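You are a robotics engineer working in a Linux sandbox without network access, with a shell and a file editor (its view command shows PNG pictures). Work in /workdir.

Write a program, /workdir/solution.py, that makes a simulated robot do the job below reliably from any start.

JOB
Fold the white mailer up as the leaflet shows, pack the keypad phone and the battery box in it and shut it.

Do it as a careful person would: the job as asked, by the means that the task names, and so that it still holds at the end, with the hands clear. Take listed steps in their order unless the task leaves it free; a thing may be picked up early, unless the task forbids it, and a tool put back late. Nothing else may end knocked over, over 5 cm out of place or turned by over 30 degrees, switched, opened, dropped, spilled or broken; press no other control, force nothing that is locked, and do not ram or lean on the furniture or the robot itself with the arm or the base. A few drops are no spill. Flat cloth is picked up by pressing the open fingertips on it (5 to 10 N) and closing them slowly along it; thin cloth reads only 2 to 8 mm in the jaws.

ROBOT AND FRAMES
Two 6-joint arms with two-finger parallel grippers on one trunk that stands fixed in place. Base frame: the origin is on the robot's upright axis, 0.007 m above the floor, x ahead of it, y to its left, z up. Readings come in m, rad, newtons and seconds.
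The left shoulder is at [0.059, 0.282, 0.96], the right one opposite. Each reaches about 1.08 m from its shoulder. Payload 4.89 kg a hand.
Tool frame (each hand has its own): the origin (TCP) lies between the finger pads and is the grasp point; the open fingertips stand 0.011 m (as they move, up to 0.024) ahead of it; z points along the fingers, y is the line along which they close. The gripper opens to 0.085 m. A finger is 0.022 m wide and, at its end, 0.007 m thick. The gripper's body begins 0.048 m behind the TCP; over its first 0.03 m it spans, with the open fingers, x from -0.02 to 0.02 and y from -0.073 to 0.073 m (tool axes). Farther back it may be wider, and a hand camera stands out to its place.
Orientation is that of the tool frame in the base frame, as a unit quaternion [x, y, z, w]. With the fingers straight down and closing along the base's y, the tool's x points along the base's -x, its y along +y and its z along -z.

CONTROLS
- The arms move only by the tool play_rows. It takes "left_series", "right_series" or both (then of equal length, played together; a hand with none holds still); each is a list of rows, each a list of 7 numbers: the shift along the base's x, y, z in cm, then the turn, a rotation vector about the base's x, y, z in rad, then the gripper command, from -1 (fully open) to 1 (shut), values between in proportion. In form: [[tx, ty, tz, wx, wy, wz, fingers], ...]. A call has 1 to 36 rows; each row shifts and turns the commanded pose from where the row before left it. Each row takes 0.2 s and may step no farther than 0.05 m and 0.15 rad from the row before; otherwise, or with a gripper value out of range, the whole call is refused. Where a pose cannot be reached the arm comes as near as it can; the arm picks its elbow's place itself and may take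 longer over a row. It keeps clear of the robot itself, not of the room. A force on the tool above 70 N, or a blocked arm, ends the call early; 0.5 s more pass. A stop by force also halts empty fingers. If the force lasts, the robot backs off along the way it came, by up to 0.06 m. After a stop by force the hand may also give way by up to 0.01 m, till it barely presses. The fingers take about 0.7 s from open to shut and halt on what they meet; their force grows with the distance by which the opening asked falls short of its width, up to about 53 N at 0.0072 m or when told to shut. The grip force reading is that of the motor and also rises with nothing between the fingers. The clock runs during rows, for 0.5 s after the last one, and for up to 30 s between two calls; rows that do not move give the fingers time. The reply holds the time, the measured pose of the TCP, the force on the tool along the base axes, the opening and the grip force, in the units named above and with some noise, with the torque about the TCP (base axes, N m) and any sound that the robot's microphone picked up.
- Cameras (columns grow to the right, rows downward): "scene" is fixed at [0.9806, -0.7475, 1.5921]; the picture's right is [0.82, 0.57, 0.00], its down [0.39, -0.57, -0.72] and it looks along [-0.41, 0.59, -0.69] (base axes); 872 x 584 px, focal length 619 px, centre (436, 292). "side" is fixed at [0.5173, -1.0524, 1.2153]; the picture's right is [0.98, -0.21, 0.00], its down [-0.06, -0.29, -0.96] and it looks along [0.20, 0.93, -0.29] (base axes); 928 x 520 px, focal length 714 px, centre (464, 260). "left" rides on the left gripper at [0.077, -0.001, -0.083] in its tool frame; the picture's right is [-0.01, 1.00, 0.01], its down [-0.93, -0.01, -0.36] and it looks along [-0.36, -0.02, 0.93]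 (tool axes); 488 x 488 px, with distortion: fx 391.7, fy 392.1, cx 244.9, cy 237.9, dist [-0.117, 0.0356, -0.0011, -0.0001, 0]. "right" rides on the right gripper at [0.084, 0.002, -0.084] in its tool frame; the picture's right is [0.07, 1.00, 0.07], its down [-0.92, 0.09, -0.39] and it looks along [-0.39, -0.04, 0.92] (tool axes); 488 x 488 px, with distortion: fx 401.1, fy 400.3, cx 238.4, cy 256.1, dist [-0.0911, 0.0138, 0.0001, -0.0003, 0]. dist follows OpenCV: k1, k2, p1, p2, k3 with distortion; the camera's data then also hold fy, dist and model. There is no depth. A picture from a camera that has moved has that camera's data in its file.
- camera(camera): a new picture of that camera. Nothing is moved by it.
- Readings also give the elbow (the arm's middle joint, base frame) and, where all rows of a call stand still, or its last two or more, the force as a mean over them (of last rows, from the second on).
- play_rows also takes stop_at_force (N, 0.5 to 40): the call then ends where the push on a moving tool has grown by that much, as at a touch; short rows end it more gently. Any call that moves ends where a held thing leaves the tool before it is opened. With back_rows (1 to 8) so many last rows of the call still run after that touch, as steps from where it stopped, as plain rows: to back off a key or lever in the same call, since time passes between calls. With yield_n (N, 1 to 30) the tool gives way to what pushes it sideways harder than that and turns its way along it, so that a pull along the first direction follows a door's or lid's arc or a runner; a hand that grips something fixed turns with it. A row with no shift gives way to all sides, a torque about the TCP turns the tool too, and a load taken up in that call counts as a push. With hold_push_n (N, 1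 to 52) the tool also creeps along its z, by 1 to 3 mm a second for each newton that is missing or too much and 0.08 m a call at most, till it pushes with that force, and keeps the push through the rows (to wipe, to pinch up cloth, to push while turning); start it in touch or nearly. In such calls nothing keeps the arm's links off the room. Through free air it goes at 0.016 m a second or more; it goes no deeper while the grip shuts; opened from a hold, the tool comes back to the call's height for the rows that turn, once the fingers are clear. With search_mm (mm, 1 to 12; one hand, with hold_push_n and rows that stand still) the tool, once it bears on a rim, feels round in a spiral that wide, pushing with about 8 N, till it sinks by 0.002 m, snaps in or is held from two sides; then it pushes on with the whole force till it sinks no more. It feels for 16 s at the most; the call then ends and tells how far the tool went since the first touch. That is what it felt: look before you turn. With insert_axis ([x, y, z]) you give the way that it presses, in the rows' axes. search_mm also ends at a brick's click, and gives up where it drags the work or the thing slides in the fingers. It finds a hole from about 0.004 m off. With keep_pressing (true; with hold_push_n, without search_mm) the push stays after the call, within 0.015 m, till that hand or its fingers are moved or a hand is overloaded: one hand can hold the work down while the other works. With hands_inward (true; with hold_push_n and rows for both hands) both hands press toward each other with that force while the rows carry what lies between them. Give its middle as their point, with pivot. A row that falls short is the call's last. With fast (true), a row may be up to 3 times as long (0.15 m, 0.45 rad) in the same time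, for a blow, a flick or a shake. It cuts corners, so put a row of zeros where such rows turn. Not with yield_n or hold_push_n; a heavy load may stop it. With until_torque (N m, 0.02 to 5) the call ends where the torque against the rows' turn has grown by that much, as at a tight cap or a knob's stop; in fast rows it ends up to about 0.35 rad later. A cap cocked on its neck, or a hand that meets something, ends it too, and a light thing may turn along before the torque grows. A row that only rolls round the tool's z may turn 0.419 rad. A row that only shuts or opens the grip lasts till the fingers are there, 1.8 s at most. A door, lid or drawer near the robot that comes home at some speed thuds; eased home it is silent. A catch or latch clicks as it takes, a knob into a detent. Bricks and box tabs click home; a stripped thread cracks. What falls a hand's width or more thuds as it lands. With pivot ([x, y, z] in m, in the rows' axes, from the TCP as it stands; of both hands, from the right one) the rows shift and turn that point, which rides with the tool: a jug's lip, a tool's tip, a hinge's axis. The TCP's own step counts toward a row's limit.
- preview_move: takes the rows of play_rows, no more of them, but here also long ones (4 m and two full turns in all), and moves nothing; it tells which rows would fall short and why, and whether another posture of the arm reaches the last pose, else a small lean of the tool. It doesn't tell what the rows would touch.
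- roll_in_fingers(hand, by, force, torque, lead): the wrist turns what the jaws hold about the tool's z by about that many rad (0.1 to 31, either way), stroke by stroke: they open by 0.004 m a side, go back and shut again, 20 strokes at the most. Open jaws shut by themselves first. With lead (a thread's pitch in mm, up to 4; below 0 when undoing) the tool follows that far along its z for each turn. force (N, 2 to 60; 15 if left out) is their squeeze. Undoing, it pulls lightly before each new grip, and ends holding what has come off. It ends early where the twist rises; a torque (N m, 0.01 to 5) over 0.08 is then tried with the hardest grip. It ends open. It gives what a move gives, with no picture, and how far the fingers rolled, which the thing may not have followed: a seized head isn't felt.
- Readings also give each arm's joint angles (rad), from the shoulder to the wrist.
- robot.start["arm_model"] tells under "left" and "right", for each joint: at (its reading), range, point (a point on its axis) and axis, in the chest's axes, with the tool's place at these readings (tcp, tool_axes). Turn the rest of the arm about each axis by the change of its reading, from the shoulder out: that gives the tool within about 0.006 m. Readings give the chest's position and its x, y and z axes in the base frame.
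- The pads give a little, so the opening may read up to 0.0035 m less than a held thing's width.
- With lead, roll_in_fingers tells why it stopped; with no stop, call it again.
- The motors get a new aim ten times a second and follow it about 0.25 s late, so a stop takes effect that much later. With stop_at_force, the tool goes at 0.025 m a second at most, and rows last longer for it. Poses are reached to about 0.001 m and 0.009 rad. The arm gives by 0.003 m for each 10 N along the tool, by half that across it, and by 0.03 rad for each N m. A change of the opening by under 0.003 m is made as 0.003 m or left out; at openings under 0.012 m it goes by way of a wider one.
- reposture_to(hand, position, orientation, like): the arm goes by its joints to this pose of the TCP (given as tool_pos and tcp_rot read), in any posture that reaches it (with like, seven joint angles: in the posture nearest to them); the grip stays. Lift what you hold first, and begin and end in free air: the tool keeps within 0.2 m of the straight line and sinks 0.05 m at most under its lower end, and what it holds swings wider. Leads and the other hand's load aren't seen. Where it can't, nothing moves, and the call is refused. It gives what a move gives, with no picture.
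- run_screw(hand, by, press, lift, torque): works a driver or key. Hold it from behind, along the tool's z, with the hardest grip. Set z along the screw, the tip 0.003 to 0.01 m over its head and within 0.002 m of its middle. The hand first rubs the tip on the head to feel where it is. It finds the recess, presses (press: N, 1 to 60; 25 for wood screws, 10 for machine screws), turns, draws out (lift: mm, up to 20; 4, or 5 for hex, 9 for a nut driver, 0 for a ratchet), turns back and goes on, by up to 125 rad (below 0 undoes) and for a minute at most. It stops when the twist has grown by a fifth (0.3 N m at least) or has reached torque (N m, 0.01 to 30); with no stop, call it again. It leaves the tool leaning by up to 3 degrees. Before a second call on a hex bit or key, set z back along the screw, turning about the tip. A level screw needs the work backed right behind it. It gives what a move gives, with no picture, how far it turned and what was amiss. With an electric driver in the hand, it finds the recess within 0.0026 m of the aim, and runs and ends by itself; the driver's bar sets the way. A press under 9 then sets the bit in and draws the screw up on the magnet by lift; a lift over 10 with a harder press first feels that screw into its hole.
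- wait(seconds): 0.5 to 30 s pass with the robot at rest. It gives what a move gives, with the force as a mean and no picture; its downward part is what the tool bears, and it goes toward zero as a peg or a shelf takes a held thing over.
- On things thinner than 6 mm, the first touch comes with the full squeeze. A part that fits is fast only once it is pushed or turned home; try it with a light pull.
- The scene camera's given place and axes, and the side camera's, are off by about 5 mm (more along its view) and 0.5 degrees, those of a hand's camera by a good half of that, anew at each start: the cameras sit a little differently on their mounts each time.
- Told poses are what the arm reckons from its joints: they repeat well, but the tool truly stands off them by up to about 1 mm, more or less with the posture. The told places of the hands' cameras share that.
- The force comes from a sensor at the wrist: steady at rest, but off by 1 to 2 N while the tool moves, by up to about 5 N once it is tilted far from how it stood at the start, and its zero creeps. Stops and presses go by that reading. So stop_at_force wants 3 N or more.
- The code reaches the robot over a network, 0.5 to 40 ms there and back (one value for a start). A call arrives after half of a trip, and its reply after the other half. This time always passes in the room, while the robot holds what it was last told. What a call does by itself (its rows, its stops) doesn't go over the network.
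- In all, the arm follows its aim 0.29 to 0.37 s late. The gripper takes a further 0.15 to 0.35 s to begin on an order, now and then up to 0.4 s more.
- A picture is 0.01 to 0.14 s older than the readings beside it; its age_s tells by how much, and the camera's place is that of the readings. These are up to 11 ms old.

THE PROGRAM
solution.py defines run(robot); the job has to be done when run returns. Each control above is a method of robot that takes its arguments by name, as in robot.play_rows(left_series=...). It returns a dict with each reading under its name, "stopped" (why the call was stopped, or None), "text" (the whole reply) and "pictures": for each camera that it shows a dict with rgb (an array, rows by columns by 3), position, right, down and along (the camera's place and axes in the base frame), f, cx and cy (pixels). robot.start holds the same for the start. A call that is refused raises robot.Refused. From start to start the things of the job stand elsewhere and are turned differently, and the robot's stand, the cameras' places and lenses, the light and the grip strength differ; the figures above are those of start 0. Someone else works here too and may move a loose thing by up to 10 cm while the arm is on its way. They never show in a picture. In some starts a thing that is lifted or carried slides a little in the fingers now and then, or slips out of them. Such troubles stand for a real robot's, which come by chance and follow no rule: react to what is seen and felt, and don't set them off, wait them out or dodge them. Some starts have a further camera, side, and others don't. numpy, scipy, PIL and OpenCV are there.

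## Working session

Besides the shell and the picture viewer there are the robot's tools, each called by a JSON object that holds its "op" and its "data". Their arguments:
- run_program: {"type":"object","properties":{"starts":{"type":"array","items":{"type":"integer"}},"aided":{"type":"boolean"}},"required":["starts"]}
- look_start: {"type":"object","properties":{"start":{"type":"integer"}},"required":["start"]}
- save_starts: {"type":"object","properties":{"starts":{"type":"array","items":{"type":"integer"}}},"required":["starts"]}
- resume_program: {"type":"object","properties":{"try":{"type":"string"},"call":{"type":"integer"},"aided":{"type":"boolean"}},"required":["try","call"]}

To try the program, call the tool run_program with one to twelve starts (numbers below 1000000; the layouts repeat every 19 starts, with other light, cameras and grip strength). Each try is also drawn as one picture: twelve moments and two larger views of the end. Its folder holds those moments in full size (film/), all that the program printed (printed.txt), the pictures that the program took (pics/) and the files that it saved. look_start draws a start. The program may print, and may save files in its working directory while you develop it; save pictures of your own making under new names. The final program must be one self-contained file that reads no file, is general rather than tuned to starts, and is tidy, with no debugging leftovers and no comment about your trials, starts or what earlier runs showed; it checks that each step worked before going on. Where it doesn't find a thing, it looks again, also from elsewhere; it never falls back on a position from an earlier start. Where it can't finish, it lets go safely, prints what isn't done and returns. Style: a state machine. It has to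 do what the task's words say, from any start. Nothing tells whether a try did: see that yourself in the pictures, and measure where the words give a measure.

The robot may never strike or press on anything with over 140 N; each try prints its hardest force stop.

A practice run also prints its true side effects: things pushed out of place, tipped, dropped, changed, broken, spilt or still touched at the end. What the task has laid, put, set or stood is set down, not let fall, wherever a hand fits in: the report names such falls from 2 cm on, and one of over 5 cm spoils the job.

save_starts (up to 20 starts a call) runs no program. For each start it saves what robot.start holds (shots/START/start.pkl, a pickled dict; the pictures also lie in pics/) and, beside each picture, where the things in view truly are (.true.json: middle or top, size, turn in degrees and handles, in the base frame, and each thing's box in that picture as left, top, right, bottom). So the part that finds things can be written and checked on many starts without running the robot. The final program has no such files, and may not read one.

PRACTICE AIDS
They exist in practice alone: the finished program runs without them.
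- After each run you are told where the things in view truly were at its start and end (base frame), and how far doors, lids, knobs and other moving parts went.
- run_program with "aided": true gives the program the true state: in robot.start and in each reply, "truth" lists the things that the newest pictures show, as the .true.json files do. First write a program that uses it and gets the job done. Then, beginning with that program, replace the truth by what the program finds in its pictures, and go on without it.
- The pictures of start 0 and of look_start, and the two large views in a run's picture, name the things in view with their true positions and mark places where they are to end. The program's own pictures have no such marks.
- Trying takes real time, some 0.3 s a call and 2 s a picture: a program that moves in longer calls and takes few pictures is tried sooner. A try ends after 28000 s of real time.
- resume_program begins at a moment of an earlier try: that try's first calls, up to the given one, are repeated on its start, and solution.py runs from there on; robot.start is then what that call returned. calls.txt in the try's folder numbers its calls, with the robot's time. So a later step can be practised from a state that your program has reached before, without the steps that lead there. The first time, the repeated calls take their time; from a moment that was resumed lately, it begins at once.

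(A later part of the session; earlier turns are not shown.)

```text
truly, parts that move: white mailer right lid wing turns from 90 (shut) to 0 (open) degrees: 0 at the start, 0 to 160.9 on the way, 92.9 at the end; white mailer right back ear turns from 90 (shut) to 0 (open) degrees: 0 at the start, -15.7 to 161.2 on the way, 89.5 at the end; white mailer right inner wall turns from 90 (shut) to 0 (open) degrees: 0 at the start, 0 to 120.2 on the way, 90.7 at the end; white mailer right wall top turns from 90 (shut) to 0 (open) degrees: 0 at the start, 0 to 90 on the way, 88.6 at the end; white mailer right outer wall turns from 90 (shut) to 0 (open) degrees: -0 at the start, -0 to 90.5 on the way, 89.5 at the end; white mailer left lid wing turns from 90 (shut) to 0 (open) degrees: 0 at the start, 0 to 162.1 on the way, 93.8 at the end; white mailer lid turns from 90 (shut) to 0 (open) degrees: -0 at the start, -45.4 to 91.5 on the way, 91.5 at the end; white mailer tuck flap turns from 90 (shut) to 0 (open) degrees: -0 at the start, -0.7 to 120.3 on the way, 88.1 at the end
The mailer is folded, packed and shut.

start 144: the program ran to its end; ended at 766 s after 388 calls; force stops 0; side effects: none; picture: runs/084_start144/film.png
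truly, at the start (base frame, m): white mailer middle [0.721, 0.044, 0.745], turned -17.0 degrees; keypad phone middle [0.631, 0.356, 0.752], turned -45.0 degrees; white mailer inside top [0.722, 0.048, 0.747], turned -17.0 degrees; battery box middle [0.931, -0.228, 0.753], turned 113.0 degrees; white mailer left lid wing middle [0.672, 0.233, 0.745], turned to 0.0 degrees (shut 90.0, open 0.0); white mailer tuck flap middle [0.794, 0.276, 0.745], turned to -0.0 degrees (shut 90.0, open 0.0); white mailer left back ear middle [0.637, 0.156, 0.745], turned to 0.0 degrees (shut 90.0, open 0.0); white mailer lid middle [0.771, 0.202, 0.745], turned to -0.0 degrees (shut 90.0, open 0.0); leaflet middle [0.944, 0.34, 0.877], turned -43.0 degrees; white mailer back wall middle [0.746, 0.124, 0.745], turned to -0.0 degrees (shut 90.0, open 0.0); white mailer left front ear middle [0.588, -0.001, 0.745], turned to -0.0 degrees (shut 90.0, open 0.0); white mailer front wall middle [0.696, -0.036, 0.745], turned to 0.0 degrees (shut 90.0, open 0.0); white mailer left inner wall middle [0.542, 0.1, 0.745], turned to 0.0 degrees (shut 90.0, open 0.0); white mailer left wall top middle [0.572, 0.09, 0.745], turned to 0.0 degrees (shut 90.0, open 0.0); white mailer left outer wall middle [0.604, 0.081, 0.745], turned to -0.0 degrees (shut 90.0, open 0.0); white mailer right lid wing middle [0.87, 0.171, 0.745], turned to 0.0 degrees (shut 90.0, open 0.0)
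truly, at the end (base frame, m): white mailer right wall top middle [0.648, -0.022, 0.804], turned to 91.0 degrees (shut 90.0, open 0.0); white mailer left wall top middle [0.656, 0.158, 0.804], turned to 93.3 degrees (shut 90.0, open 0.0); white mailer right outer wall middle [0.647, -0.025, 0.775], turned to 89.5 degrees (shut 90.0, open 0.0); white mailer left outer wall middle [0.656, 0.162, 0.775], turned to 89.5 degrees (shut 90.0, open 0.0); white mailer right lid wing middle [0.649, -0.013, 0.781], turned to 92.8 degrees (shut 90.0, open 0.0); white mailer left lid wing middle [0.656, 0.149, 0.781], turned to 93.7 degrees (shut 90.0, open 0.0); white mailer right inner wall middle [0.648, -0.018, 0.775], turned to 88.3 degrees (shut 90.0, open 0.0); white mailer left inner wall middle [0.656, 0.154, 0.775], turned to 86.0 degrees (shut 90.0, open 0.0); white mailer lid middle [0.652, 0.068, 0.802], turned to 91.5 degrees (shut 90.0, open 0.0); white mailer front wall middle [0.597, 0.071, 0.775], turned to 89.3 degrees (shut 90.0, open 0.0); white mailer tuck flap middle [0.6, 0.07, 0.774], turned to 88.1 degrees (shut 90.0, open 0.0); white mailer back wall middle [0.705, 0.066, 0.775], turned to 91.0 degrees (shut 90.0, open 0.0); leaflet middle [0.944, 0.34, 0.877], turned -43.0 degrees
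truly, parts that move: white mailer left lid wing turns from 90 (shut) to 0 (open) degrees: 0 at the start, 0 to 162.1 on the way, 93.7 at the end; white mailer tuck flap turns from 90 (shut) to 0 (open) degrees: -0 at the start, -0.5 to 121.9 on the way, 88.1 at the end; white mailer left back ear turns from 90 (shut) to 0 (open) degrees: 0 at the start, -17 to 160.4 on the way, 89.5 at the end; white mailer lid turns from 90 (shut) to 0 (open) degrees: -0 at the start, -44.5 to 91.5 on the way, 91.5 at the end; white mailer back wall turns from 90 (shut) to 0 (open) degrees: -0 at the start, -0 to 143.9 on the way, 91 at the end; white mailer left front ear turns from 90 (shut) to 0 (open) degrees: -0 at the start, -22.2 to 162.7 on the way, 89.5 at the end; white mailer front wall turns from 90 (shut) to 0 (open) degrees: 0 at the start, 0 to 144.4 on the way, 89.3 at the end; white mailer left inner wall turns from 90 (shut) to 0 (open) degrees: 0 at the start, 0 to 106.2 on the way, 86 at the end
The mailer is folded, packed and shut.

start 145: the program ran to its end; ended at 856 s after 435 calls; force stops 0; side effects: none; picture: runs/084_start145/film.png
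truly, at the start (base frame, m): white mailer middle [0.78, -0.203, 0.737], turned -10.0 degrees; keypad phone middle [0.882, -0.388, 0.744], turned 118.0 degrees; white mailer inside top [0.781, -0.199, 0.739], turned -10.0 degrees; battery box middle [0.605, 0.142, 0.744], turned -171.0 degrees; white mailer left front ear middle [0.654, -0.264, 0.737], turned to -0.0 degrees (shut 90.0, open 0.0); white mailer left lid wing middle [0.707, -0.021, 0.737], turned to 0.0 degrees (shut 90.0, open 0.0); white mailer left back ear middle [0.683, -0.102, 0.737], turned to 0.0 degrees (shut 90.0, open 0.0); white mailer left inner wall middle [0.595, -0.17, 0.737], turned to 0.0 degrees (shut 90.0, open 0.0); white mailer left wall top middle [0.627, -0.176, 0.737], turned to 0.0 degrees (shut 90.0, open 0.0); white mailer left outer wall middle [0.659, -0.181, 0.737], turned to -0.0 degrees (shut 90.0, open 0.0); white mailer front wall middle [0.766, -0.285, 0.737], turned to 0.0 degrees (shut 90.0, open 0.0); white mailer tuck flap middle [0.823, 0.037, 0.737], turned to -0.0 degrees (shut 90.0, open 0.0); white mailer lid middle [0.809, -0.04, 0.737], turned to -0.0 degrees (shut 90.0, open 0.0); white mailer back wall middle [0.795, -0.121, 0.737], turned to -0.0 degrees (shut 90.0, open 0.0)
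truly, at the end (base frame, m): white mailer right wall top middle [0.63, -0.113, 0.796], turned to 89.6 degrees (shut 90.0, open 0.0); white mailer left wall top middle [0.618, 0.067, 0.796], turned to 91.9 degrees (shut 90.0, open 0.0); white mailer right outer wall middle [0.63, -0.116, 0.767], turned to 89.5 degrees (shut 90.0, open 0.0); white mailer left outer wall middle [0.617, 0.071, 0.767], turned to 89.5 degrees (shut 90.0, open 0.0); white mailer right lid wing middle [0.63, -0.103, 0.772], turned to 93.0 degrees (shut 90.0, open 0.0); white mailer left lid wing middle [0.619, 0.058, 0.772], turned to 93.8 degrees (shut 90.0, open 0.0); white mailer right inner wall middle [0.63, -0.109, 0.767], turned to 89.7 degrees (shut 90.0, open 0.0); white mailer left inner wall middle [0.618, 0.063, 0.767], turned to 87.4 degrees (shut 90.0, open 0.0); white mailer lid middle [0.624, -0.023, 0.794], turned to 91.5 degrees (shut 90.0, open 0.0); white mailer front wall middle [0.57, -0.027, 0.767], turned to 89.3 degrees (shut 90.0, open 0.0); white mailer tuck flap middle [0.573, -0.026, 0.766], turned to 88.1 degrees (shut 90.0, open 0.0); white mailer back wall middle [0.677, -0.019, 0.767], turned to 91.1 degrees (shut 90.0, open 0.0)
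truly, parts that move: white mailer left front ear turns from 90 (shut) to 0 (open) degrees: -0 at the start, -21.6 to 161.9 on the way, 89.5 at the end; white mailer left lid wing turns from 90 (shut) to 0 (open) degrees: 0 at the start, 0 to 162.1 on the way, 93.8 at the end; white mailer left back ear turns from 90 (shut) to 0 (open) degrees: 0 at the start, -17.8 to 160 on the way, 89.5 at the end; white mailer left inner wall turns from 90 (shut) to 0 (open) degrees: 0 at the start, 0 to 106.8 on the way, 87.4 at the end; white mailer left wall top turns from 90 (shut) to 0 (open) degrees: 0 at the start, 0 to 98.2 on the way, 91.9 at the end; white mailer left outer wall turns from 90 (shut) to 0 (open) degrees: -0 at the start, -0.1 to 90.5 on the way, 89.5 at the end; white mailer front wall turns from 90 (shut) to 0 (open) degrees: 0 at the start, 0 to 144.1 on the way, 89.3 at the end; white mailer tuck flap turns from 90 (shut) to 0 (open) degrees: -0 at the start, -0.4 to 121.2 on the way, 88.1 at the end
The mailer is folded, packed and shut.

start 146: the program ran to its end; ended at 758 s after 380 calls; force stops 0; side effects: none; picture: runs/084_start146/film.png
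truly, at the start (base frame, m): white mailer middle [0.578, -0.27, 0.749], turned -53.0 degrees; keypad phone middle [0.429, 0.064, 0.755], turned -90.0 degrees; white mailer inside top [0.581, -0.268, 0.751], turned -53.0 degrees; battery box middle [0.905, -0.33, 0.757], turned 69.0 degrees; white mailer left lid wing middle [0.647, -0.087, 0.749], turned to 0.0 degrees (shut 90.0, open 0.0); white mailer left back ear middle [0.574, -0.13, 0.749], turned to 0.0 degrees (shut 90.0, open 0.0); white mailer left inner wall middle [0.464, -0.121, 0.749], turned to 0.0 degrees (shut 90.0, open 0.0); white mailer left wall top middle [0.483, -0.147, 0.749], turned to 0.0 degrees (shut 90.0, open 0.0); white mailer left outer wall middle [0.503, -0.173, 0.749], turned to -0.0 degrees (shut 90.0, open 0.0); white mailer lid middle [0.709, -0.17, 0.749], turned to -0.0 degrees (shut 90.0, open 0.0); white mailer right front ear middle [0.582, -0.41, 0.749], turned to -0.0 degrees (shut 90.0, open 0.0); white mailer back wall middle [0.644, -0.219, 0.749], turned to -0.0 degrees (shut 90.0, open 0.0); white mailer tuck flap middle [0.771, -0.122, 0.749], turned to -0.0 degrees (shut 90.0, open 0.0); white mailer right outer wall middle [0.653, -0.368, 0.749], turned to -0.0 degrees (shut 90.0, open 0.0); white mailer right wall top middle [0.673, -0.394, 0.749], turned to 0.0 degrees (shut 90.0, open 0.0); white mailer left front ear middle [0.444, -0.23, 0.749], turned to -0.0 degrees (shut 90.0, open 0.0)
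truly, at the end (base frame, m): white mailer left wall top middle [0.602, -0.085, 0.808], turned to 91.3 degrees (shut 90.0, open 0.0); white mailer right wall top middle [0.643, -0.261, 0.808], turned to 90.8 degrees (shut 90.0, open 0.0); white mailer left outer wall middle [0.601, -0.082, 0.779], turned to 89.5 degrees (shut 90.0, open 0.0); white mailer left lid wing middle [0.605, -0.094, 0.784], turned to 93.9 degrees (shut 90.0, open 0.0); white mailer right outer wall middle [0.644, -0.264, 0.779], turned to 89.5 degrees (shut 90.0, open 0.0); white mailer right lid wing middle [0.642, -0.251, 0.784], turned to 93.2 degrees (shut 90.0, open 0.0); white mailer left inner wall middle [0.602, -0.089, 0.779], turned to 88.0 degrees (shut 90.0, open 0.0); white mailer right inner wall middle [0.642, -0.257, 0.779], turned to 88.5 degrees (shut 90.0, open 0.0); white mailer lid middle [0.623, -0.173, 0.806], turned to 91.5 degrees (shut 90.0, open 0.0); white mailer front wall middle [0.57, -0.186, 0.779], turned to 89.3 degrees (shut 90.0, open 0.0); white mailer tuck flap middle [0.573, -0.185, 0.778], turned to 88.1 degrees (shut 90.0, open 0.0); white mailer back wall middle [0.674, -0.161, 0.779], turned to 91.1 degrees (shut 90.0, open 0.0); leaflet middle [0.847, 0.149, 0.88], turned -48.0 degrees
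truly, parts that move: white mailer left lid wing turns from 90 (shut) to 0 (open) degrees: 0 at the start, 0 to 162.3 on the way, 93.9 at the end; white mailer left back ear turns from 90 (shut) to 0 (open) degrees: 0 at the start, -18.2 to 158.9 on the way, 90.2 at the end; white mailer left inner wall turns from 90 (shut) to 0 (open) degrees: 0 at the start, 0 to 106.4 on the way, 88 at the end; white mailer left wall top turns from 90 (shut) to 0 (open) degrees: 0 at the start, 0 to 98.2 on the way, 91.3 at the end; white mailer left outer wall turns from 90 (shut) to 0 (open) degrees: -0 at the start, -0.1 to 90.5 on the way, 89.5 at the end; white mailer lid turns from 90 (shut) to 0 (open) degrees: -0 at the start, -43.2 to 91.5 on the way, 91.5 at the end; white mailer right front ear turns from 90 (shut) to 0 (open) degrees: -0 at the start, -18.1 to 161.5 on the way, 89.5 at the end; white mailer back wall turns from 90 (shut) to 0 (open) degrees: -0 at the start, -0 to 144.4 on the way, 91.1 at the end
The mailer is folded, packed and shut.

start 147: the program ran to its end; ended at 918 s after 460 calls; force stops 0; side effects: none; picture: runs/084_start147/film.png
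truly, at the start (base frame, m): white mailer middle [0.656, -0.272, 0.734], turned -19.0 degrees; keypad phone middle [0.483, -0.034, 0.74], turned -167.0 degrees; white mailer inside top [0.658, -0.268, 0.736], turned -19.0 degrees; battery box middle [0.866, -0.502, 0.742], turned -142.0 degrees; white mailer left lid wing middle [0.612, -0.082, 0.734], turned to 0.0 degrees (shut 90.0, open 0.0); white mailer tuck flap middle [0.735, -0.041, 0.734], turned to -0.0 degrees (shut 90.0, open 0.0); white mailer lid middle [0.71, -0.115, 0.734], turned to -0.0 degrees (shut 90.0, open 0.0); white mailer left back ear middle [0.575, -0.158, 0.734], turned to 0.0 degrees (shut 90.0, open 0.0); white mailer left front ear middle [0.522, -0.313, 0.734], turned to -0.0 degrees (shut 90.0, open 0.0); white mailer back wall middle [0.683, -0.193, 0.734], turned to -0.0 degrees (shut 90.0, open 0.0); white mailer front wall middle [0.629, -0.351, 0.734], turned to 0.0 degrees (shut 90.0, open 0.0); white mailer right lid wing middle [0.808, -0.148, 0.734], turned to 0.0 degrees (shut 90.0, open 0.0); white mailer left outer wall middle [0.54, -0.232, 0.734], turned to -0.0 degrees (shut 90.0, open 0.0); white mailer left wall top middle [0.509, -0.222, 0.734], turned to 0.0 degrees (shut 90.0, open 0.0); white mailer right front ear middle [0.737, -0.387, 0.734], turned to -0.0 degrees (shut 90.0, open 0.0); white mailer left inner wall middle [0.478, -0.211, 0.734], turned to 0.0 degrees (shut 90.0, open 0.0)
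truly, at the end (base frame, m): white mailer middle [0.545, -0.016, 0.734], turned -102.0 degrees; white mailer left wall top middle [0.564, 0.072, 0.793], turned to 92.9 degrees (shut 90.0, open 0.0); white mailer right wall top middle [0.526, -0.104, 0.793], turned to 89.4 degrees (shut 90.0, open 0.0); white mailer left outer wall middle [0.565, 0.076, 0.764], turned to 89.5 degrees (shut 90.0, open 0.0); white mailer right outer wall middle [0.526, -0.107, 0.764], turned to 89.5 degrees (shut 90.0, open 0.0); white mailer left lid wing middle [0.563, 0.063, 0.77], turned to 94.6 degrees (shut 90.0, open 0.0); white mailer right lid wing middle [0.529, -0.095, 0.77], turned to 93.3 degrees (shut 90.0, open 0.0); white mailer left inner wall middle [0.563, 0.069, 0.764], turned to 86.4 degrees (shut 90.0, open 0.0); white mailer right inner wall middle [0.527, -0.1, 0.765], turned to 89.9 degrees (shut 90.0, open 0.0); white mailer lid middle [0.546, -0.016, 0.791], turned to 91.5 degrees (shut 90.0, open 0.0); white mailer front wall middle [0.492, -0.004, 0.764], turned to 89.4 degrees (shut 90.0, open 0.0); white mailer tuck flap middle [0.495, -0.005, 0.763], turned to 88.1 degrees (shut 90.0, open 0.0); white mailer back wall middle [0.597, -0.027, 0.764], turned to 91.1 degrees (shut 90.0, open 0.0); light switch rocker middle [0.917, 0.27, 1.186], turned to 7.0 degrees (shut -7.0, open 7.0); door lever middle [0.753, 0.594, 1.014], turned to -0.0 degrees (shut 0.0, open 40.0)
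truly, parts that move: white mailer left lid wing turns from 90 (shut) to 0 (open) degrees: 0 at the start, 0 to 163.5 on the way, 94.6 at the end; white mailer tuck flap turns from 90 (shut) to 0 (open) degrees: -0 at the start, -0.7 to 123.4 on the way, 88.1 at the end; white mailer lid turns from 90 (shut) to 0 (open) degrees: -0 at the start, -43.8 to 91.5 on the way, 91.5 at the end; white mailer left back ear turns from 90 (shut) to 0 (open) degrees: 0 at the start, -19.3 to 159.6 on the way, 89.5 at the end; white mailer left front ear turns from 90 (shut) to 0 (open) degrees: -0 at the start, -26.5 to 162.1 on the way, 89.5 at the end; white mailer back wall turns from 90 (shut) to 0 (open) degrees: -0 at the start, -0 to 144.8 on the way, 91.1 at the end; white mailer front wall turns from 90 (shut) to 0 (open) degrees: 0 at the start, 0 to 145.9 on the way, 89.4 at the end; white mailer right lid wing turns from 90 (shut) to 0 (open) degrees: 0 at the start, 0 to 161.7 on the way, 93.3 at the end
pack: a hand did not get through: stopped in row 2 (right hand): the held thing left the tool; the commanded pose is now the measured one
The mailer is folded, packed and shut.
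```

View /workdir/runs/084_start136/film.png

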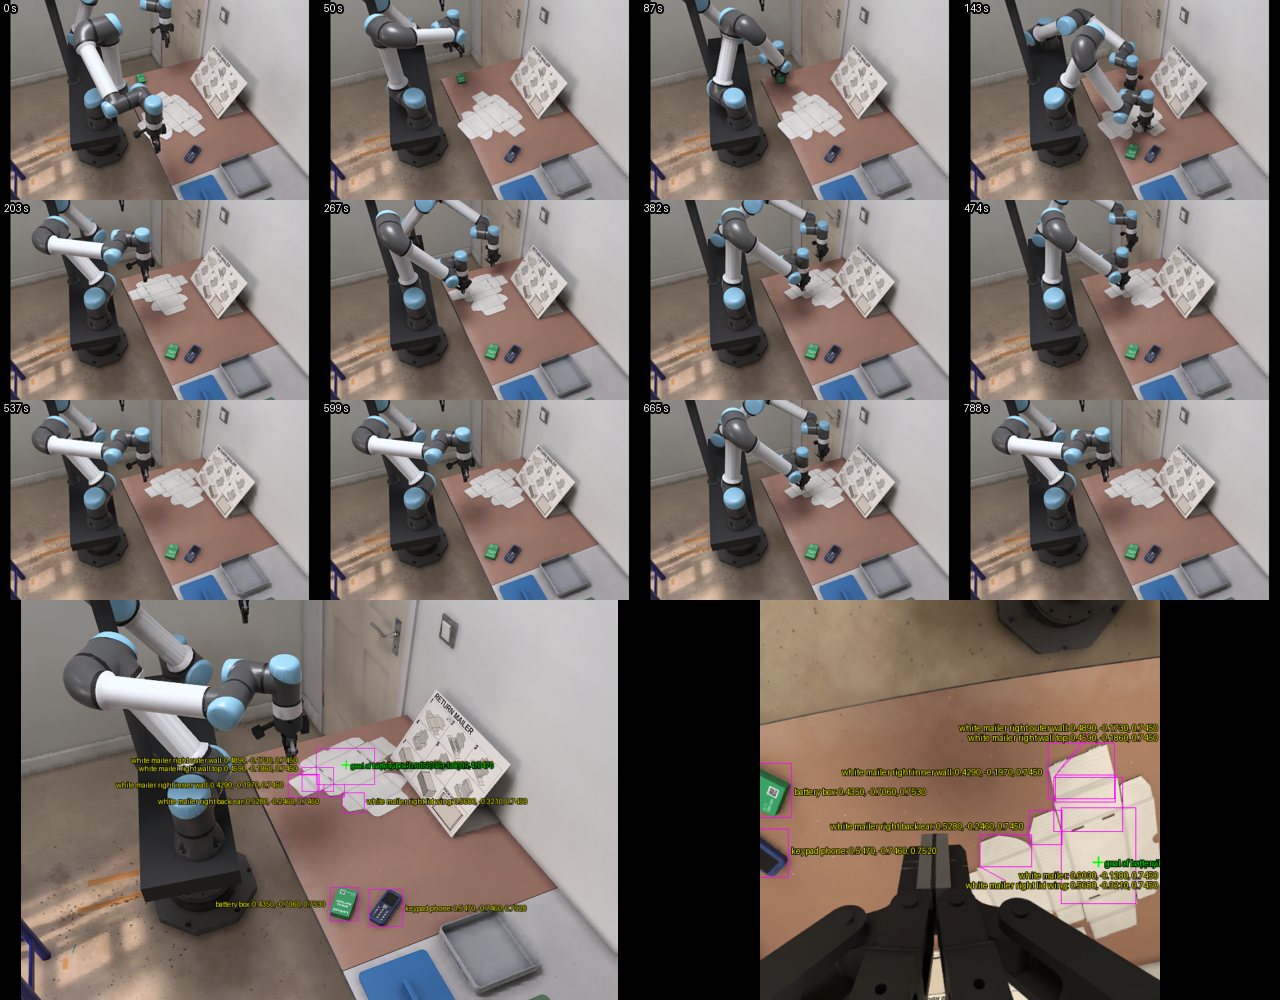

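```bash
cd /workdir && cat runs/084_start136/printed.txt | head -30; ls runs/084_start136 runs/084_start136/pics | head -80; head -c 9000 runs/084_start136/calls.txt; wc src/*
```

```text
slide_blank: a hand did not get through: stopped in row 9 (right hand): the force on the tool passed its limit at 70 N (the readings are from after the stop); the commanded pose is now the measured one
slide_blank: the mailer is not to be seen
slide_blank: a hand did not get through: stopped in row 11 (right hand): the force on the tool passed its limit at 78 N (the readings are from after the stop); the commanded pose is now the measured one
slide_blank: a hand did not get through: stopped in row 11 (right hand): the force on the tool passed its limit at 79 N (the readings are from after the stop); the commanded pose is now the measured one
slide_blank: a hand did not get through: stopped in row 10 (right hand): the force on the tool passed its limit at 78 N (the readings are from after the stop); the commanded pose is now the measured one
slide_blank: a hand did not get through: stopped in row 11 (right hand): the force on the tool passed its limit at 82 N (the readings are from after the stop); the commanded pose is now the measured one
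slide_blank: a hand did not get through: stopped in row 10 (right hand): the force on the tool passed its limit at 78 N (the readings are from after the stop); the commanded pose is now the measured one
Not done: lift front, raise back, fold front, fold back, fold ears, fold ears, roll side, roll side, pack, pack, fold wing, fold wing, fold flap, tuck flap, press lid
runs/084_start136:
calls.txt
film
film.png
pics
printed.txt
solution.py

runs/084_start136/pics:
000_left.json
000_left.png
000_right.json
000_right.png
000_scene.json
000_scene.png
000_side.json
000_side.png
001_scene.json
001_scene.png
002_side.json
002_side.png
006_left.json
006_left.png
010_right.json
010_right.png
012_scene.json
012_scene.png
013_side.json
013_side.png
017_left.json
017_left.png
021_right.json
021_right.png
025_right.json
025_right.png
029_right.json
029_right.png
033_right.json
033_right.png
088_left.json
088_left.png
089_right.json
089_right.png
090_scene.json
090_scene.png
091_side.json
091_side.png
103_left.json
103_left.png
104_right.json
104_right.png
105_scene.json
105_scene.png
106_side.json
106_side.png
109_left.json
109_left.png
110_right.json
110_right.png
111_scene.json
111_scene.png
112_side.json
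112_side.png
124_scene.json
124_scene.png
125_side.json
125_side.png
130_left.json
130_left.png
135_right.json
135_right.png
137_scene.json
137_scene.png
138_side.json
138_side.png
141_left.json
141_left.png
145_right.json
145_right.png
149_left.json
1 0.1 s camera
2 0.1 s camera
3 5.0 s play_rows
4 8.3 s play_rows
5 8.3 s camera
6 13.6 s play_rows
7 15.5 s play_rows
8 15.6 s camera
9 17.3 s play_rows
10 17.3 s camera
11 17.4 s camera
12 22.8 s play_rows
13 27.1 s play_rows
14 27.1 s camera
15 31.2 s play_rows
16 34.4 s play_rows
17 34.4 s camera
18 44.5 s play_rows
19 48.6 s play_rows
20 48.6 s camera
21 50.3 s play_rows
22 53.0 s play_rows
23 53.0 s camera
24 54.7 s play_rows
25 56.6 s play_rows
26 56.6 s camera
27 58.4 s play_rows
28 59.5 s play_rows
29 61.3 s play_rows
30 62.4 s play_rows
31 63.5 s play_rows
32 65.3 s play_rows
33 66.4 s play_rows
34 68.2 s play_rows
35 70.0 s play_rows
36 71.1 s play_rows
37 72.2 s play_rows
38 74.0 s play_rows
39 75.8 s play_rows
40 76.9 s play_rows
41 78.7 s play_rows
42 80.5 s play_rows
43 81.6 s play_rows
44 83.4 s play_rows
45 85.2 s play_rows
46 86.9 s play_rows
47 88.0 s play_rows
48 89.2 s play_rows
49 90.7 s play_rows
50 91.8 s play_rows
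51 92.9 s play_rows
52 94.2 s play_rows
53 96.0 s play_rows
54 97.8 s play_rows
55 99.1 s play_rows
56 100.4 s play_rows
57 101.5 s play_rows
58 103.0 s play_rows
59 104.8 s play_rows
60 106.1 s play_rows
61 107.2 s play_rows
62 109.1 s play_rows
63 110.2 s play_rows
64 116.0 s play_rows
65 118.2 s play_rows
66 119.9 s play_rows
67 121.2 s play_rows
68 125.6 s play_rows
69 134.1 s play_rows
70 134.1 s camera
71 134.1 s camera
72 134.2 s camera
73 134.2 s camera
74 136.7 s play_rows
75 138.9 s play_rows
76 141.0 s play_rows
77 142.5 s play_rows
78 150.5 s play_rows
79 158.4 s play_rows
80 164.9 s play_rows
81 167.0 s play_rows
82 167.0 s camera
83 167.1 s camera
84 167.1 s camera
85 167.2 s camera
86 175.9 s play_rows
87 176.0 s camera
88 176.0 s camera
89 176.1 s camera
90 176.1 s camera
91 178.7 s play_rows
92 180.8 s play_rows
93 182.9 s play_rows
94 184.4 s play_rows
95 186.7 s play_rows
96 188.8 s play_rows
97 190.9 s play_rows
98 198.8 s play_rows
99 203.2 s play_rows
100 203.2 s camera
101 203.2 s camera
102 205.3 s play_rows
103 213.5 s play_rows
104 215.2 s play_rows
105 215.3 s camera
106 223.2 s play_rows
107 224.7 s play_rows
108 228.8 s play_rows
109 228.8 s camera
110 232.8 s play_rows
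111 232.8 s camera
112 232.8 s camera
113 238.0 s play_rows
114 242.5 s play_rows
115 242.5 s camera
116 246.8 s play_rows
117 249.2 s play_rows
118 249.2 s camera
119 264.7 s play_rows
120 267.4 s play_rows
121 267.4 s camera
122 267.4 s camera
123 267.5 s camera
124 267.5 s camera
125 270.3 s play_rows
126 272.5 s play_rows
127 274.6 s play_rows
128 276.1 s play_rows
129 284.1 s play_rows
130 291.9 s play_rows
131 294.5 s play_rows
132 297.4 s play_rows
133 297.4 s camera
134 297.4 s camera
135 297.5 s camera
136 297.5 s camera
137 304.8 s play_rows
138 307.1 s play_rows
139 315.0 s play_rows
140 315.9 s play_rows
141 315.9 s camera
142 316.0 s camera
143 318.1 s play_rows
144 326.1 s play_rows
145 327.4 s play_rows
146 327.4 s camera
147 336.0 s play_rows
148 337.8 s play_rows
149 342.7 s play_rows
150 342.7 s camera
151 347.4 s play_rows
152 347.5 s camera
153 347.5 s camera
154 352.6 s play_rows
155 357.1 s play_rows
156 357.2 s camera
157 361.5 s play_rows
158 363.8 s play_rows
159 363.8 s camera
160 379.2 s play_rows
161 381.9 s play_rows
162 382.0 s camera
163 382.0 s camera
164 382.1 s camera
165 382.1 s camera
166 385.2 s play_rows
167 387.5 s play_rows
168 389.6 s play_rows
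169 391.1 s play_rows
170 393.8 s play_rows
171 396.1 s play_rows
172 398.4 s play_rows
173 406.3 s play_rows
174 410.4 s play_rows
175 410.4 s camera
176 410.5 s camera
177 412.7 s play_rows
178 420.6 s play_rows
179 421.9 s play_rows
180 421.9 s camera
181 430.8 s play_rows
182 431.9 s play_rows
183 436.8 s play_rows
184 436.8 s camera
185 441.5 s play_rows
186 441.5 s camera
187 441.6 s camera
188 446.6 s play_rows
189 451.1 s play_rows
190 451.2 s camera
191 455.5 s play_rows
192 457.8 s play_rows
193 457.8 s camera
194 473.8 s play_rows
195 476.5 s play_rows
196 476.5 s camera
197 476.5 s camera
198 476.6 s camera
199 476.6 s camera
200 479.6 s play_rows
201 481.9 s play_rows
202 484.1 s play_rows
203 485.6 s play_rows
204 488.3 s play_rows
205 490.6 s play_rows
206 492.9 s play_rows
207 500.8 s play_rows
208 505.4 s play_rows
209 505.4 s camera
210 505.4 s camera
211 507.5 s play_rows
212 515.4 s play_rows
213 516.7 s play_rows
214 516.8 s camera
215 525.4 s play_rows
216 526.5 s play_rows
217 531.6 s play_rows
218 531.7 s camera
219 536.6 s play_rows
220 536.6 s camera
221 536.7 s camera
222 541.8 s play_rows
223 546.3 s play_rows
224 546.4 s camera
225 550.7 s play_rows
226 553.0 s play_rows
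227 553.0 s camera
228 567.8 s play_rows
229 570.7 s play_rows
230 570.7 s camera
231 570.8 s camera
232 570.8 s camera
233 570.9 s camera
234 573.9 s play_rows
235 576.2 s play_rows
236 578.4 s play_rows
237 579.9 s play_rows
238 582.5 s play_rows
239 584.6 s play_rows
240 586.9 s play_rows
241 594.8 s play_rows
242 599.1 s play_rows
243 599.1 s camera
244 599.2 s camera
245 601.2 s play_rows
246 609.2 s play_rows
247 610.5 s play_rows
248 610.5 s camera
249 619.1 s play_rows
250 620.2 s play_rows
251 625.2 s play_rows
252 625.2 s camera
253 629.9 s play_rows
254 629.9 s camera
255 630.0 s camera
256 635.4 s play_rows
257 639.9 s play_rows
258 640.0 s camera
259 644.3 s play_rows
260 646.6 s play_rows
261 646.6 s camera
262 662.2 s play_rows
263 665.0 s play_rows
264 665.0 s camera
265 665.0 s camera
266 665.1 s camera
267 665.1 s camera
268 668.2 s play_rows
269 670.5 s play_rows
270 672.6 s play_rows
271 674.1 s play_rows
272 676.8 s play_rows
273 678.9 s play_rows
274 681.0 s play_rows
275 688.9 s play_rows
276 693.4 s play_rows
277 693.4 s camera
278 693.5 s camera
279 695.6 s play_rows
280 703.5 s play_rows
281 704.8 s play_rows
282 704.8 s camera
283 713.4 s play_rows
284 714.5 s play_rows
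285 719.7 s play_rows
286 719.7 s camera
287 724.6 s play_rows
288 724.6 s camera
289 724.7 s camera
290 729.8 s play_rows
291 734.4 s play_rows
292 734.4 s camera
293 738.7 s play_rows
294 741.0 s play_rows
295 741.0 s camera
296 756.6 s play_rows
297 759.5 s play_rows
298 759.5 s camera
299 759.5 s camera
300 759.6 s camera
301 759.6 s camera
302 762.6 s play_rows
303 764.8 s play_rows
304 767.1 s play_rows
305 768.6 s play_rows
306 771.2 s play_rows
307 773.5 s play_rows
308 775.6 s play_rows
309 783.5 s play_rows
310 787.8 s play_rows
   248   1099   9791 src/a_core.py
   140    972   7076 src/b_model.py
   292   1818  14581 src/c_vision.py
   124    766   6438 src/d_table.py
   152   1157   8818 src/e_plan.py
   130   1223   7788 src/f_poses.py
   400   2295  20758 src/g_bench.py
   436   2006  19786 src/h_steps.py
   126    530   8311 src/z_dev.py
  2048  11866 103347 total
```

```bash
cd /workdir && cat src/a_core.py src/e_plan.py
```

```text
"""Fold a roll-end mailer, pack a phone and a battery box in it, and shut it.

Lengths are in millimetres and angles in degrees; only Rig speaks the robot's units.
"""
import contextlib
import itertools
from collections import Counter, namedtuple

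import cv2
import numpy as np
from scipy import ndimage, sparse
from scipy.spatial import cKDTree
from scipy.spatial.transform import Rotation

HANDS = ("left", "right")
OTHER = {"left": "right", "right": "left"}
HAND_OF_SIDE = {-1: "left", 1: "right"}
RIGHT, BACK, LEFT, FRONT = 0.0, 90.0, 180.0, -90.0


class Trouble(Exception):
    """A step cannot be carried out."""


def sin(a):
    return np.sin(np.radians(a))


def cos(a):
    return np.cos(np.radians(a))


def bearing(v):
    return np.degrees(np.arctan2(v[1], v[0]))


def unit(a):
    return np.array([cos(a), sin(a)])


def wrap(a, period=360.0):
    return (a + period / 2) % period - period / 2


def turn_z(a):
    return np.array([[cos(a), -sin(a), 0.0], [sin(a), cos(a), 0.0], [0.0, 0.0, 1.0]])


# ---------------------------------------------------------------- poses
# A pose is [x, y, z, heading, lean x, lean y, opening]: the point between the fingertips,
# the side on which the hand's camera stands, and the way the hand leans from upright.

class Frame:
    """A level frame on the table."""

    def __init__(self, x, y, z, yaw):
        self.origin = np.array([x, y, z], float)
        self.yaw = float(yaw)
        self.axes = turn_z(yaw)

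    def to_base(self, points):
        return np.asarray(points, float) @ self.axes.T + self.origin

    def to_local(self, points):
        """The level coordinates of points."""
        return (np.asarray(points, float)[..., :2] - self.origin[:2]) @ self.axes[:2, :2]

    def pose(self, tip, heading, lean=(0, 0), opening=0):
        return np.r_[self.to_base(tip), heading + self.yaw, self.axes[:2, :2] @ lean, opening]


def tip_ahead(opening):
    return np.interp(opening, [0, 20, 40, 60, 85], [24, 23.8, 22.3, 18.8, 11])


def tool_of(pose):
    """The TCP's place and the tool's rotation at a pose."""
    swing = Rotation.from_rotvec([-pose[5], pose[4], 0], degrees=True)
    rot = swing * Rotation.from_euler("xz", [180, pose[3]], degrees=True)
    return pose[:3] - rot.apply([0, 0, tip_ahead(pose[6])]), rot


def pose_of(tcp, rot, opening):
    up = rot.apply([0, 0, -1])
    lean = unit(bearing(up)) * np.degrees(np.arctan2(np.hypot(*up[:2]), up[2]))
    swing = Rotation.from_rotvec([-lean[1], lean[0], 0], degrees=True)
    heading = bearing((swing.inv() * rot).apply([1, 0, 0]))
    return np.r_[tcp - up * tip_ahead(opening), heading, lean, opening]


def shifted(pose, by=(0, 0, 0), back=0.0, z=None, opening=None):
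    """A pose moved in the base frame, drawn back along the fingers, or given a new height or opening."""
    pose = pose.copy()
    pose[:3] += np.asarray(by) + tool_of(pose)[1].apply([0, 0, -back])
    if z is not None:
        pose[2] = z
    if opening is not None:
        pose[6] = opening
    return pose


def sole(pose):
    """How far the lowest point of the fingertips lies below the point between them."""
    x, y, z = np.abs(tool_of(pose)[1].as_matrix()[2])
    return 8 * x + (pose[6] / 2 + 5) * y + 3 * (np.hypot(x, z) - z)


# ---------------------------------------------------------------- robot

class Rig:
    """Moves the hands through poses and takes pictures."""

    ROW_TIME, ROWS_PER_CALL, ROW_SHIFT, ROW_TURN = 0.2, 36, 48.0, 0.145

    def __init__(self, robot):
        self.robot = robot
        self.reading = robot.start
        self.aim = {}
        self.clicks = 0
        self.top_speed = 140.0
        self.cameras = {name: Camera() for name in robot.start["pictures"]}
        chest = np.array(robot.start["chest position"])
        self.arm_base = {hand: 1000 * (chest + robot.start["arm_model"][hand]["point"][0])[:2]
                         for hand in HANDS}
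        self.shoulder_height = 1000 * chest[2]
        for hand in HANDS:
            self.resync(hand, self.opening(hand))

    def take(self, reading):
        """Note a reply; once a hand has bumped into something, both go more slowly."""
        self.reading = reading
        self.clicks += reading["text"].count("click")
        if "passed its limit" in str(reading["stopped"]):
            self.top_speed = 70.0

    def opening(self, hand):
        return 1000 * self.reading[hand + "_width"]

    def squeeze(self, hand):
        """The grip's force; none where the fingers have reached the opening asked."""
        return self.reading[hand + "_grasp_force"] * (self.opening(hand) > self.aim[hand][6])

    def force(self, hand):
        return np.array(self.reading[hand + "_wrist_force"])

    def pose(self, hand, opening=None):
        """The measured pose of a hand."""
        return self.unwound(hand, pose_of(1000 * np.array(self.reading[hand + "_tool_pos"]),
                                          Rotation.from_quat(self.reading[hand + "_tcp_rot"]),
                                          self.opening(hand) if opening is None else opening))

    def resync(self, hand, opening):
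        self.aim[hand] = self.pose(hand, opening)

    def easy_heading(self, hand, point):
        """The heading that leaves the wrist in the middle of its range."""
        out = point[:2] - self.arm_base[hand]
        offset = np.degrees(np.arcsin(min(1.0, 133 / np.hypot(*out))))
        return bearing(out) + 180 + (offset if hand == "left" else -offset)

    def unwound(self, hand, pose):
        easy = self.easy_heading(hand, pose)
        return np.r_[pose[:3], easy + wrap(pose[3] - easy), pose[4:]]

    def stretch(self, hand, pose):
        """The share of its full length that the arm needs for a pose."""
        tcp, rot = tool_of(pose)
        up = rot.apply([0, 0, -1])
        wrist = tcp + 242 * up
        out = unit(self.easy_heading(hand, wrist) - 180)
        pitch = bearing([up[2], up[:2] @ out])
        return np.hypot((wrist[:2] - self.arm_base[hand]) @ out - 100 * cos(pitch),
                        wrist[2] - self.shoulder_height + 100 * sin(pitch)) / 817

    def within_reach(self, hand, pose):
        """The pose, leant toward the arm's base or away from it as far as is needed to reach it."""
        pose = pose.copy()
        for _ in range(90):
            stretch = self.stretch(hand, pose)
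            if 0.225 < stretch < 0.98:
                break
            pose[4:6] += 0.5 * np.sign(stretch - 0.5) * unit(self.easy_heading(hand, pose))
        return pose

    def track(self, hand, poses, speed):
        """One pose for each row of the way from the present aim through the given poses."""
        track = [self.aim[hand]]
        for goal in poses:
            start, goal = track[-1], self.unwound(hand, self.within_reach(hand, goal))
            count = max(1, int(np.ceil(np.linalg.norm(goal[:3] - start[:3]) / (speed * self.ROW_TIME))))
            while True:
                leg = np.linspace(start, goal, count + 1)
                rows = np.array(self.rows(leg))
                excess = max(10 * np.linalg.norm(rows[:, :3], axis=1).max() / self.ROW_SHIFT,
                             np.linalg.norm(rows[:, 3:6], axis=1).max() / self.ROW_TURN)
                if excess <= 1:
                    break
                count = int(np.ceil(count * excess))
            track += list(leg[1:])
        return track

    @staticmethod
    def rows(track):
        tools = [tool_of(pose) for pose in track]
        return [np.r_[(p1 - p0) / 10, (r1 * r0.inv()).as_rotvec(), np.clip(1 - pose[6] / 42.5, -1, 1)].tolist()
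                for (p0, r0), (p1, r1), pose in zip(tools, tools[1:], track[1:])]

    @staticmethod
    def nearest_on(track, pose):
        fine = np.vstack([np.linspace(a, b, 30) for a, b in zip(track, track[1:])])
        return fine[np.linalg.norm(fine[:, :6] - pose[:6], axis=1).argmin()]

    def trim(self, hand):
        """In free air, let the reckoned aim drift toward where the hand is measured to be."""
        self.aim[hand] = 0.85 * self.aim[hand] + 0.15 * self.pose(hand, self.aim[hand][6])

    def move(self, hand, *poses, **options):
        return self.move_hands({hand: poses}, **options)

    def move_hands(self, ways, speed=np.inf, still=0, **options):
        """Play the hands' ways together; True if they were followed to the end."""
        tracks = {hand: self.track(hand, poses, min(speed, self.top_speed)) for hand, poses in ways.items()}
        length = max(map(len, tracks.values())) + still
        for track in tracks.values():
            track += [track[-1]] * (length - len(track))
        for first in range(0, length - 1, self.ROWS_PER_CALL):
            parts = {hand: track[first:first + self.ROWS_PER_CALL + 1] for hand, track in tracks.items()}
            series = {hand + "_series": self.rows(part) for hand, part in parts.items()}
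            self.take(self.robot.play_rows(**series, **options))
            cut_short = self.reading["stopped"] or "out of reach" in self.reading["text"]
            for hand, part in parts.items():
                self.aim[hand] = part[-1]
                if "on the row's line" in self.reading["text"]:
                    self.aim[hand] = self.nearest_on(part, self.pose(hand, part[-1][6]))
                elif cut_short:
                    self.resync(hand, part[-1][6])
            if cut_short:
                for hand in set(HANDS) - set(ways):
                    if self.reading["stopped"]:
                        self.resync(hand, self.aim[hand][6])
                return False
        return True

    def wait(self, seconds):
        self.take(self.robot.wait(seconds=seconds))

    def look(self, camera):
        return View(self.cameras[camera], self.robot.camera(camera=camera)["pictures"][camera])


# ---------------------------------------------------------------- where to work
# Two shut fingertips in opposite inner corners cage the flat blank, so that it follows the hands.
# Where only one hand reaches it, that hand drags it by its middle.

CAGE_CORNER = np.array([145.0, 66.5])
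CAGES = [np.array(signs) for signs in ((1, 1), (1, -1), (-1, 1), (-1, -1))]
BLANK_MIDDLE = 0.0, 60.0
UPRIGHT_REACH = 340.0, 890.0
TRUNK_FRONT = 160.0
ELBOW_ROOM = np.vstack([OUTLINE[::5], [(side * x, y) for side in (-1, 1) for x, y in (
    (20, -170), (60, -170), (170, -115), (215, -115), (215, -80), (170, 90), (210, 90))]])
HAND_ROOM = [(side * x, y) for side in (-1, 1) for x, y in ((190, 90), (255, 85), (285, -10))]
WRIST_ROOM = [(side * x, y) for side in (-1, 1) for x, y in ((455, 85), (495, 0))]


def covered(room, frames):
    """Points all over the table's area that a room round the mailer covers at these frames."""
    return np.vstack([frame.origin[:2] + share * room @ frame.axes[:2, :2].T
                      for frame in frames for share in (0.25, 0.5, 0.75, 1)])


def distance_to_segment(points, a, b):
    run = b - a
    share = np.clip(((points - a) * run).sum(-1) / (run * run).sum(-1), 0, 1)
    return np.linalg.norm(points - a - share[..., None] * run, axis=-1)


def shortfall(values, least):
    """The squares by which values fall short of a bound, summed over the last axis."""
    return (np.maximum(least - values, 0) ** 2).sum(-1)


class Places:
    """An array of places for the mailer on the table, and how well they suit the arms."""

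    def __init__(self, x, y, yaw, table, arm_base):
        self.x, self.y, self.yaw = (np.asarray(values)[..., None] for values in (x, y, yaw))
        self.table, self.arm_base = table, arm_base

    def points(self, local):
        x, y = np.transpose(local)
        c, s = cos(self.yaw), sin(self.yaw)
        return np.stack([self.x + c * x - s * y, self.y + s * x + c * y], -1)

    def span(self, side, local):
        return np.linalg.norm(self.points(local) - self.arm_base[HAND_OF_SIDE[side]], axis=-1)

    def depth(self, local):
        return self.table.depth(self.points(local))

    def crowding(self, local, distance, least=25):
        """How much too near the points come to a thing, given the function for the distance from it."""
        return shortfall(distance(self.points(local)).min(-1, keepdims=True), least)

    def strain(self, lead):
        """How awkward the folding is, with the hand on the lead side raising the lid."""
        askew = np.abs(wrap(self.yaw[..., 0] - FRONT))
        pressed = [(x, y) for x in (-SIDE_X, SIDE_X) for y in (-WALL_Y, WALL_Y)] + [(lead * 26, -125), (-lead * 135, -12)]
        strain = (askew / 4) ** 2 + (askew / 9) ** 6 + shortfall(self.depth(pressed), 42) / 3
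        strain += shortfall(-self.span(lead, [(lead * 250, 236)]), -850) / 20
        under_lid = [(lead * x, 236) for x in range(140, 391, 50)]
        strain += self.crowding(under_lid, self.table.room_at, 45) / 4 + self.crowding(under_lid, self.table.room_at, 150) / 400
        strain += self.crowding(HAND_ROOM, self.table.room_at, 65) / 8
        strain += self.crowding([*WRIST_ROOM, *under_lid], self.table.short_of_wall, 105) / 8
        for side in (-1, 1):
            far_wrists, near_wrists = [(side * 75, 177)], [(side * 205, -254), (side * 80, -300)]
            strain += shortfall(-self.span(side, far_wrists), -825) / 20 + shortfall(self.span(side, near_wrists), 335) / 12
            strain += shortfall(self.points([(side * 60, -320)])[..., 0], TRUNK_FRONT + 30)
            strain += shortfall(side * (self.y - self.arm_base[HAND_OF_SIDE[side]][1]), 60) / 3
        return strain

    def can_cage(self, cage):
        tips = {side: self.points([side * cage * CAGE_CORNER])[..., 0, :] for side in (-1, 1)}
        able = tips[-1][..., 1] > tips[1][..., 1] - 100
        for side, hand in HAND_OF_SIDE.items():
            span = np.linalg.norm(tips[side] - self.arm_base[hand], axis=-1)
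            able &= (span > UPRIGHT_REACH[0]) & (span < UPRIGHT_REACH[1]) & (self.table.depth(tips[side]) > 22)
            able &= distance_to_segment(tips[-side], self.arm_base[hand], tips[side]) > 210
        return able

    def can_drag(self):
        return np.minimum(*(self.span(side, [BLANK_MIDDLE]) for side in (-1, 1)))[..., 0] < UPRIGHT_REACH[1] + 60


def plan_slide(blank, table, items, movable, arm_base):
    """The cheapest way to a good working place: the movable things to be cleared off it, and its legs.

    A leg is a cage, given by the signs of the right hand's corner (None for a drag), and a list of frames.
    """
    axes = [start + step * np.arange(min(0, (low - start) // step), max(0, (high - start) // step) + 1)
            for start, step, low, high in ((blank.origin[0], 20, 380, 860), (blank.origin[1], 20, -400, 400),
                                           (blank.yaw, 7.5, blank.yaw, blank.yaw + 355))]
    grid = np.meshgrid(*axes, indexing="ij")
    places = Places(*grid, table, arm_base)
    grips = [*CAGES, None]
    node = np.arange((len(grips) + 1) * grid[0].size).reshape(-1, *grid[0].shape)
    free = node[-1]
    first = free[tuple(np.abs(axis - start).argmin() for axis, start in zip(axes, (*blank.origin[:2], blank.yaw)))]

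    links = []
    for layer, cage in zip(node, grips):
        able = (places.can_drag() if cage is None else places.can_cage(cage))
        links.append((layer[able], free[able], np.zeros(able.sum())))
        for axis in range(2 if cage is None else 3):
            both = able & np.roll(able, 1, axis) & ((axis == 2) | (np.indices(able.shape)[axis] > 0))
            links.append((layer[both], np.roll(layer, 1, axis)[both], np.full(both.sum(), 8 if cage is None else 1)))
    tails, heads, lengths = map(np.concatenate, zip(*links))

    things = {None: table.room_at, **{name: item.distance for name, item in items.items()}}
    passing = {name: places.crowding(OUTLINE[::5], distance) / 4 for name, distance in things.items()}
    staying = {name: places.crowding(ELBOW_ROOM, distance) for name, distance in things.items()}
    passing[None] += 1 + shortfall(places.depth([BLANK_MIDDLE]), 80) / 100
    staying[None] = 6 * staying[None] + np.minimum(places.strain(-1), places.strain(1))
    plans = []
    for cleared in itertools.chain(*(itertools.combinations(movable, count) for count in range(len(movable) + 1))):
        toll, stay = (sum(costs[name] for name in costs if name not in cleared).ravel() for costs in (passing, staying))
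        tolls = lengths * (toll[tails % free.size] + toll[heads % free.size]) / 2 + 25 * (lengths == 0)
        graph = sparse.csr_matrix((tolls, (tails, heads)), shape=(node.size, node.size))
        cost, before = sparse.csgraph.dijkstra(graph, False, first, return_predecessors=True)
        total = cost[free.ravel()] + stay + 100 * len(cleared)
        plans.append((total.min(), cleared, free.flat[total.argmin()], before))
    _, cleared, at, before = min(plans, key=lambda plan: plan[0])

    path = []
    while at >= 0:
        layer, *cell = np.unravel_index(at, node.shape)
        x, y, yaw = (axis[k] for axis, k in zip(axes, cell))
        path.insert(0, (layer, Frame(x, y, blank.origin[2], yaw)))
        at = before[at]
    return cleared, [(grips[layer], [frame for _, frame in steps])
                     for layer, steps in itertools.groupby(path, lambda step: step[0]) if layer < len(grips)]


def free_spot(item, others, taken, table, arm_base, side):
    """The nearest place for a thing that a side's hand carries: in easy reach, and well clear of all else."""
    steps = np.arange(-900, 901, 18)
    dx, dy, turn = (axis.ravel() for axis in np.meshgrid(steps, steps, (-70, -35, 0, 35, 70)))
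    x, y, z = item.frame.origin
    places = Places(x + dx, y + dy, item.frame.yaw + turn, table, arm_base)
    rim = places.points([(a * item.length / 2, b * item.width / 2) for a in (-1, 0, 1) for b in (-1, 1)])
    way = (x, y) + np.linspace(0, 1, 8)[:, None] * np.c_[dx, dy][:, None]
    crowding = (shortfall(cKDTree(taken).query(rim)[0], 40) + sum(shortfall(other.distance(rim), 45) for other in others)
                + shortfall(table.room_at(rim), 70) + shortfall(table.room_at(rim), 170) / 40
                + shortfall(table.room_at(way), 90) + shortfall(table.depth(rim), 35))
    span, other_span = (places.span(arm, [(0, 0)]) for arm in (side, -side))
    near, far = UPRIGHT_REACH[0], UPRIGHT_REACH[1] - 20
    farthest = max(far, np.hypot(*((x, y) - arm_base[HAND_OF_SIDE[side]])))
    strain = shortfall(span, near) + shortfall(-span, -farthest) + shortfall(-np.minimum(span, other_span), -far)
    best = np.argmin(4 * (crowding + strain) + np.hypot(dx, dy) + np.abs(turn))
    return Frame(x + dx[best], y + dy[best], z, item.frame.yaw + turn[best])
```

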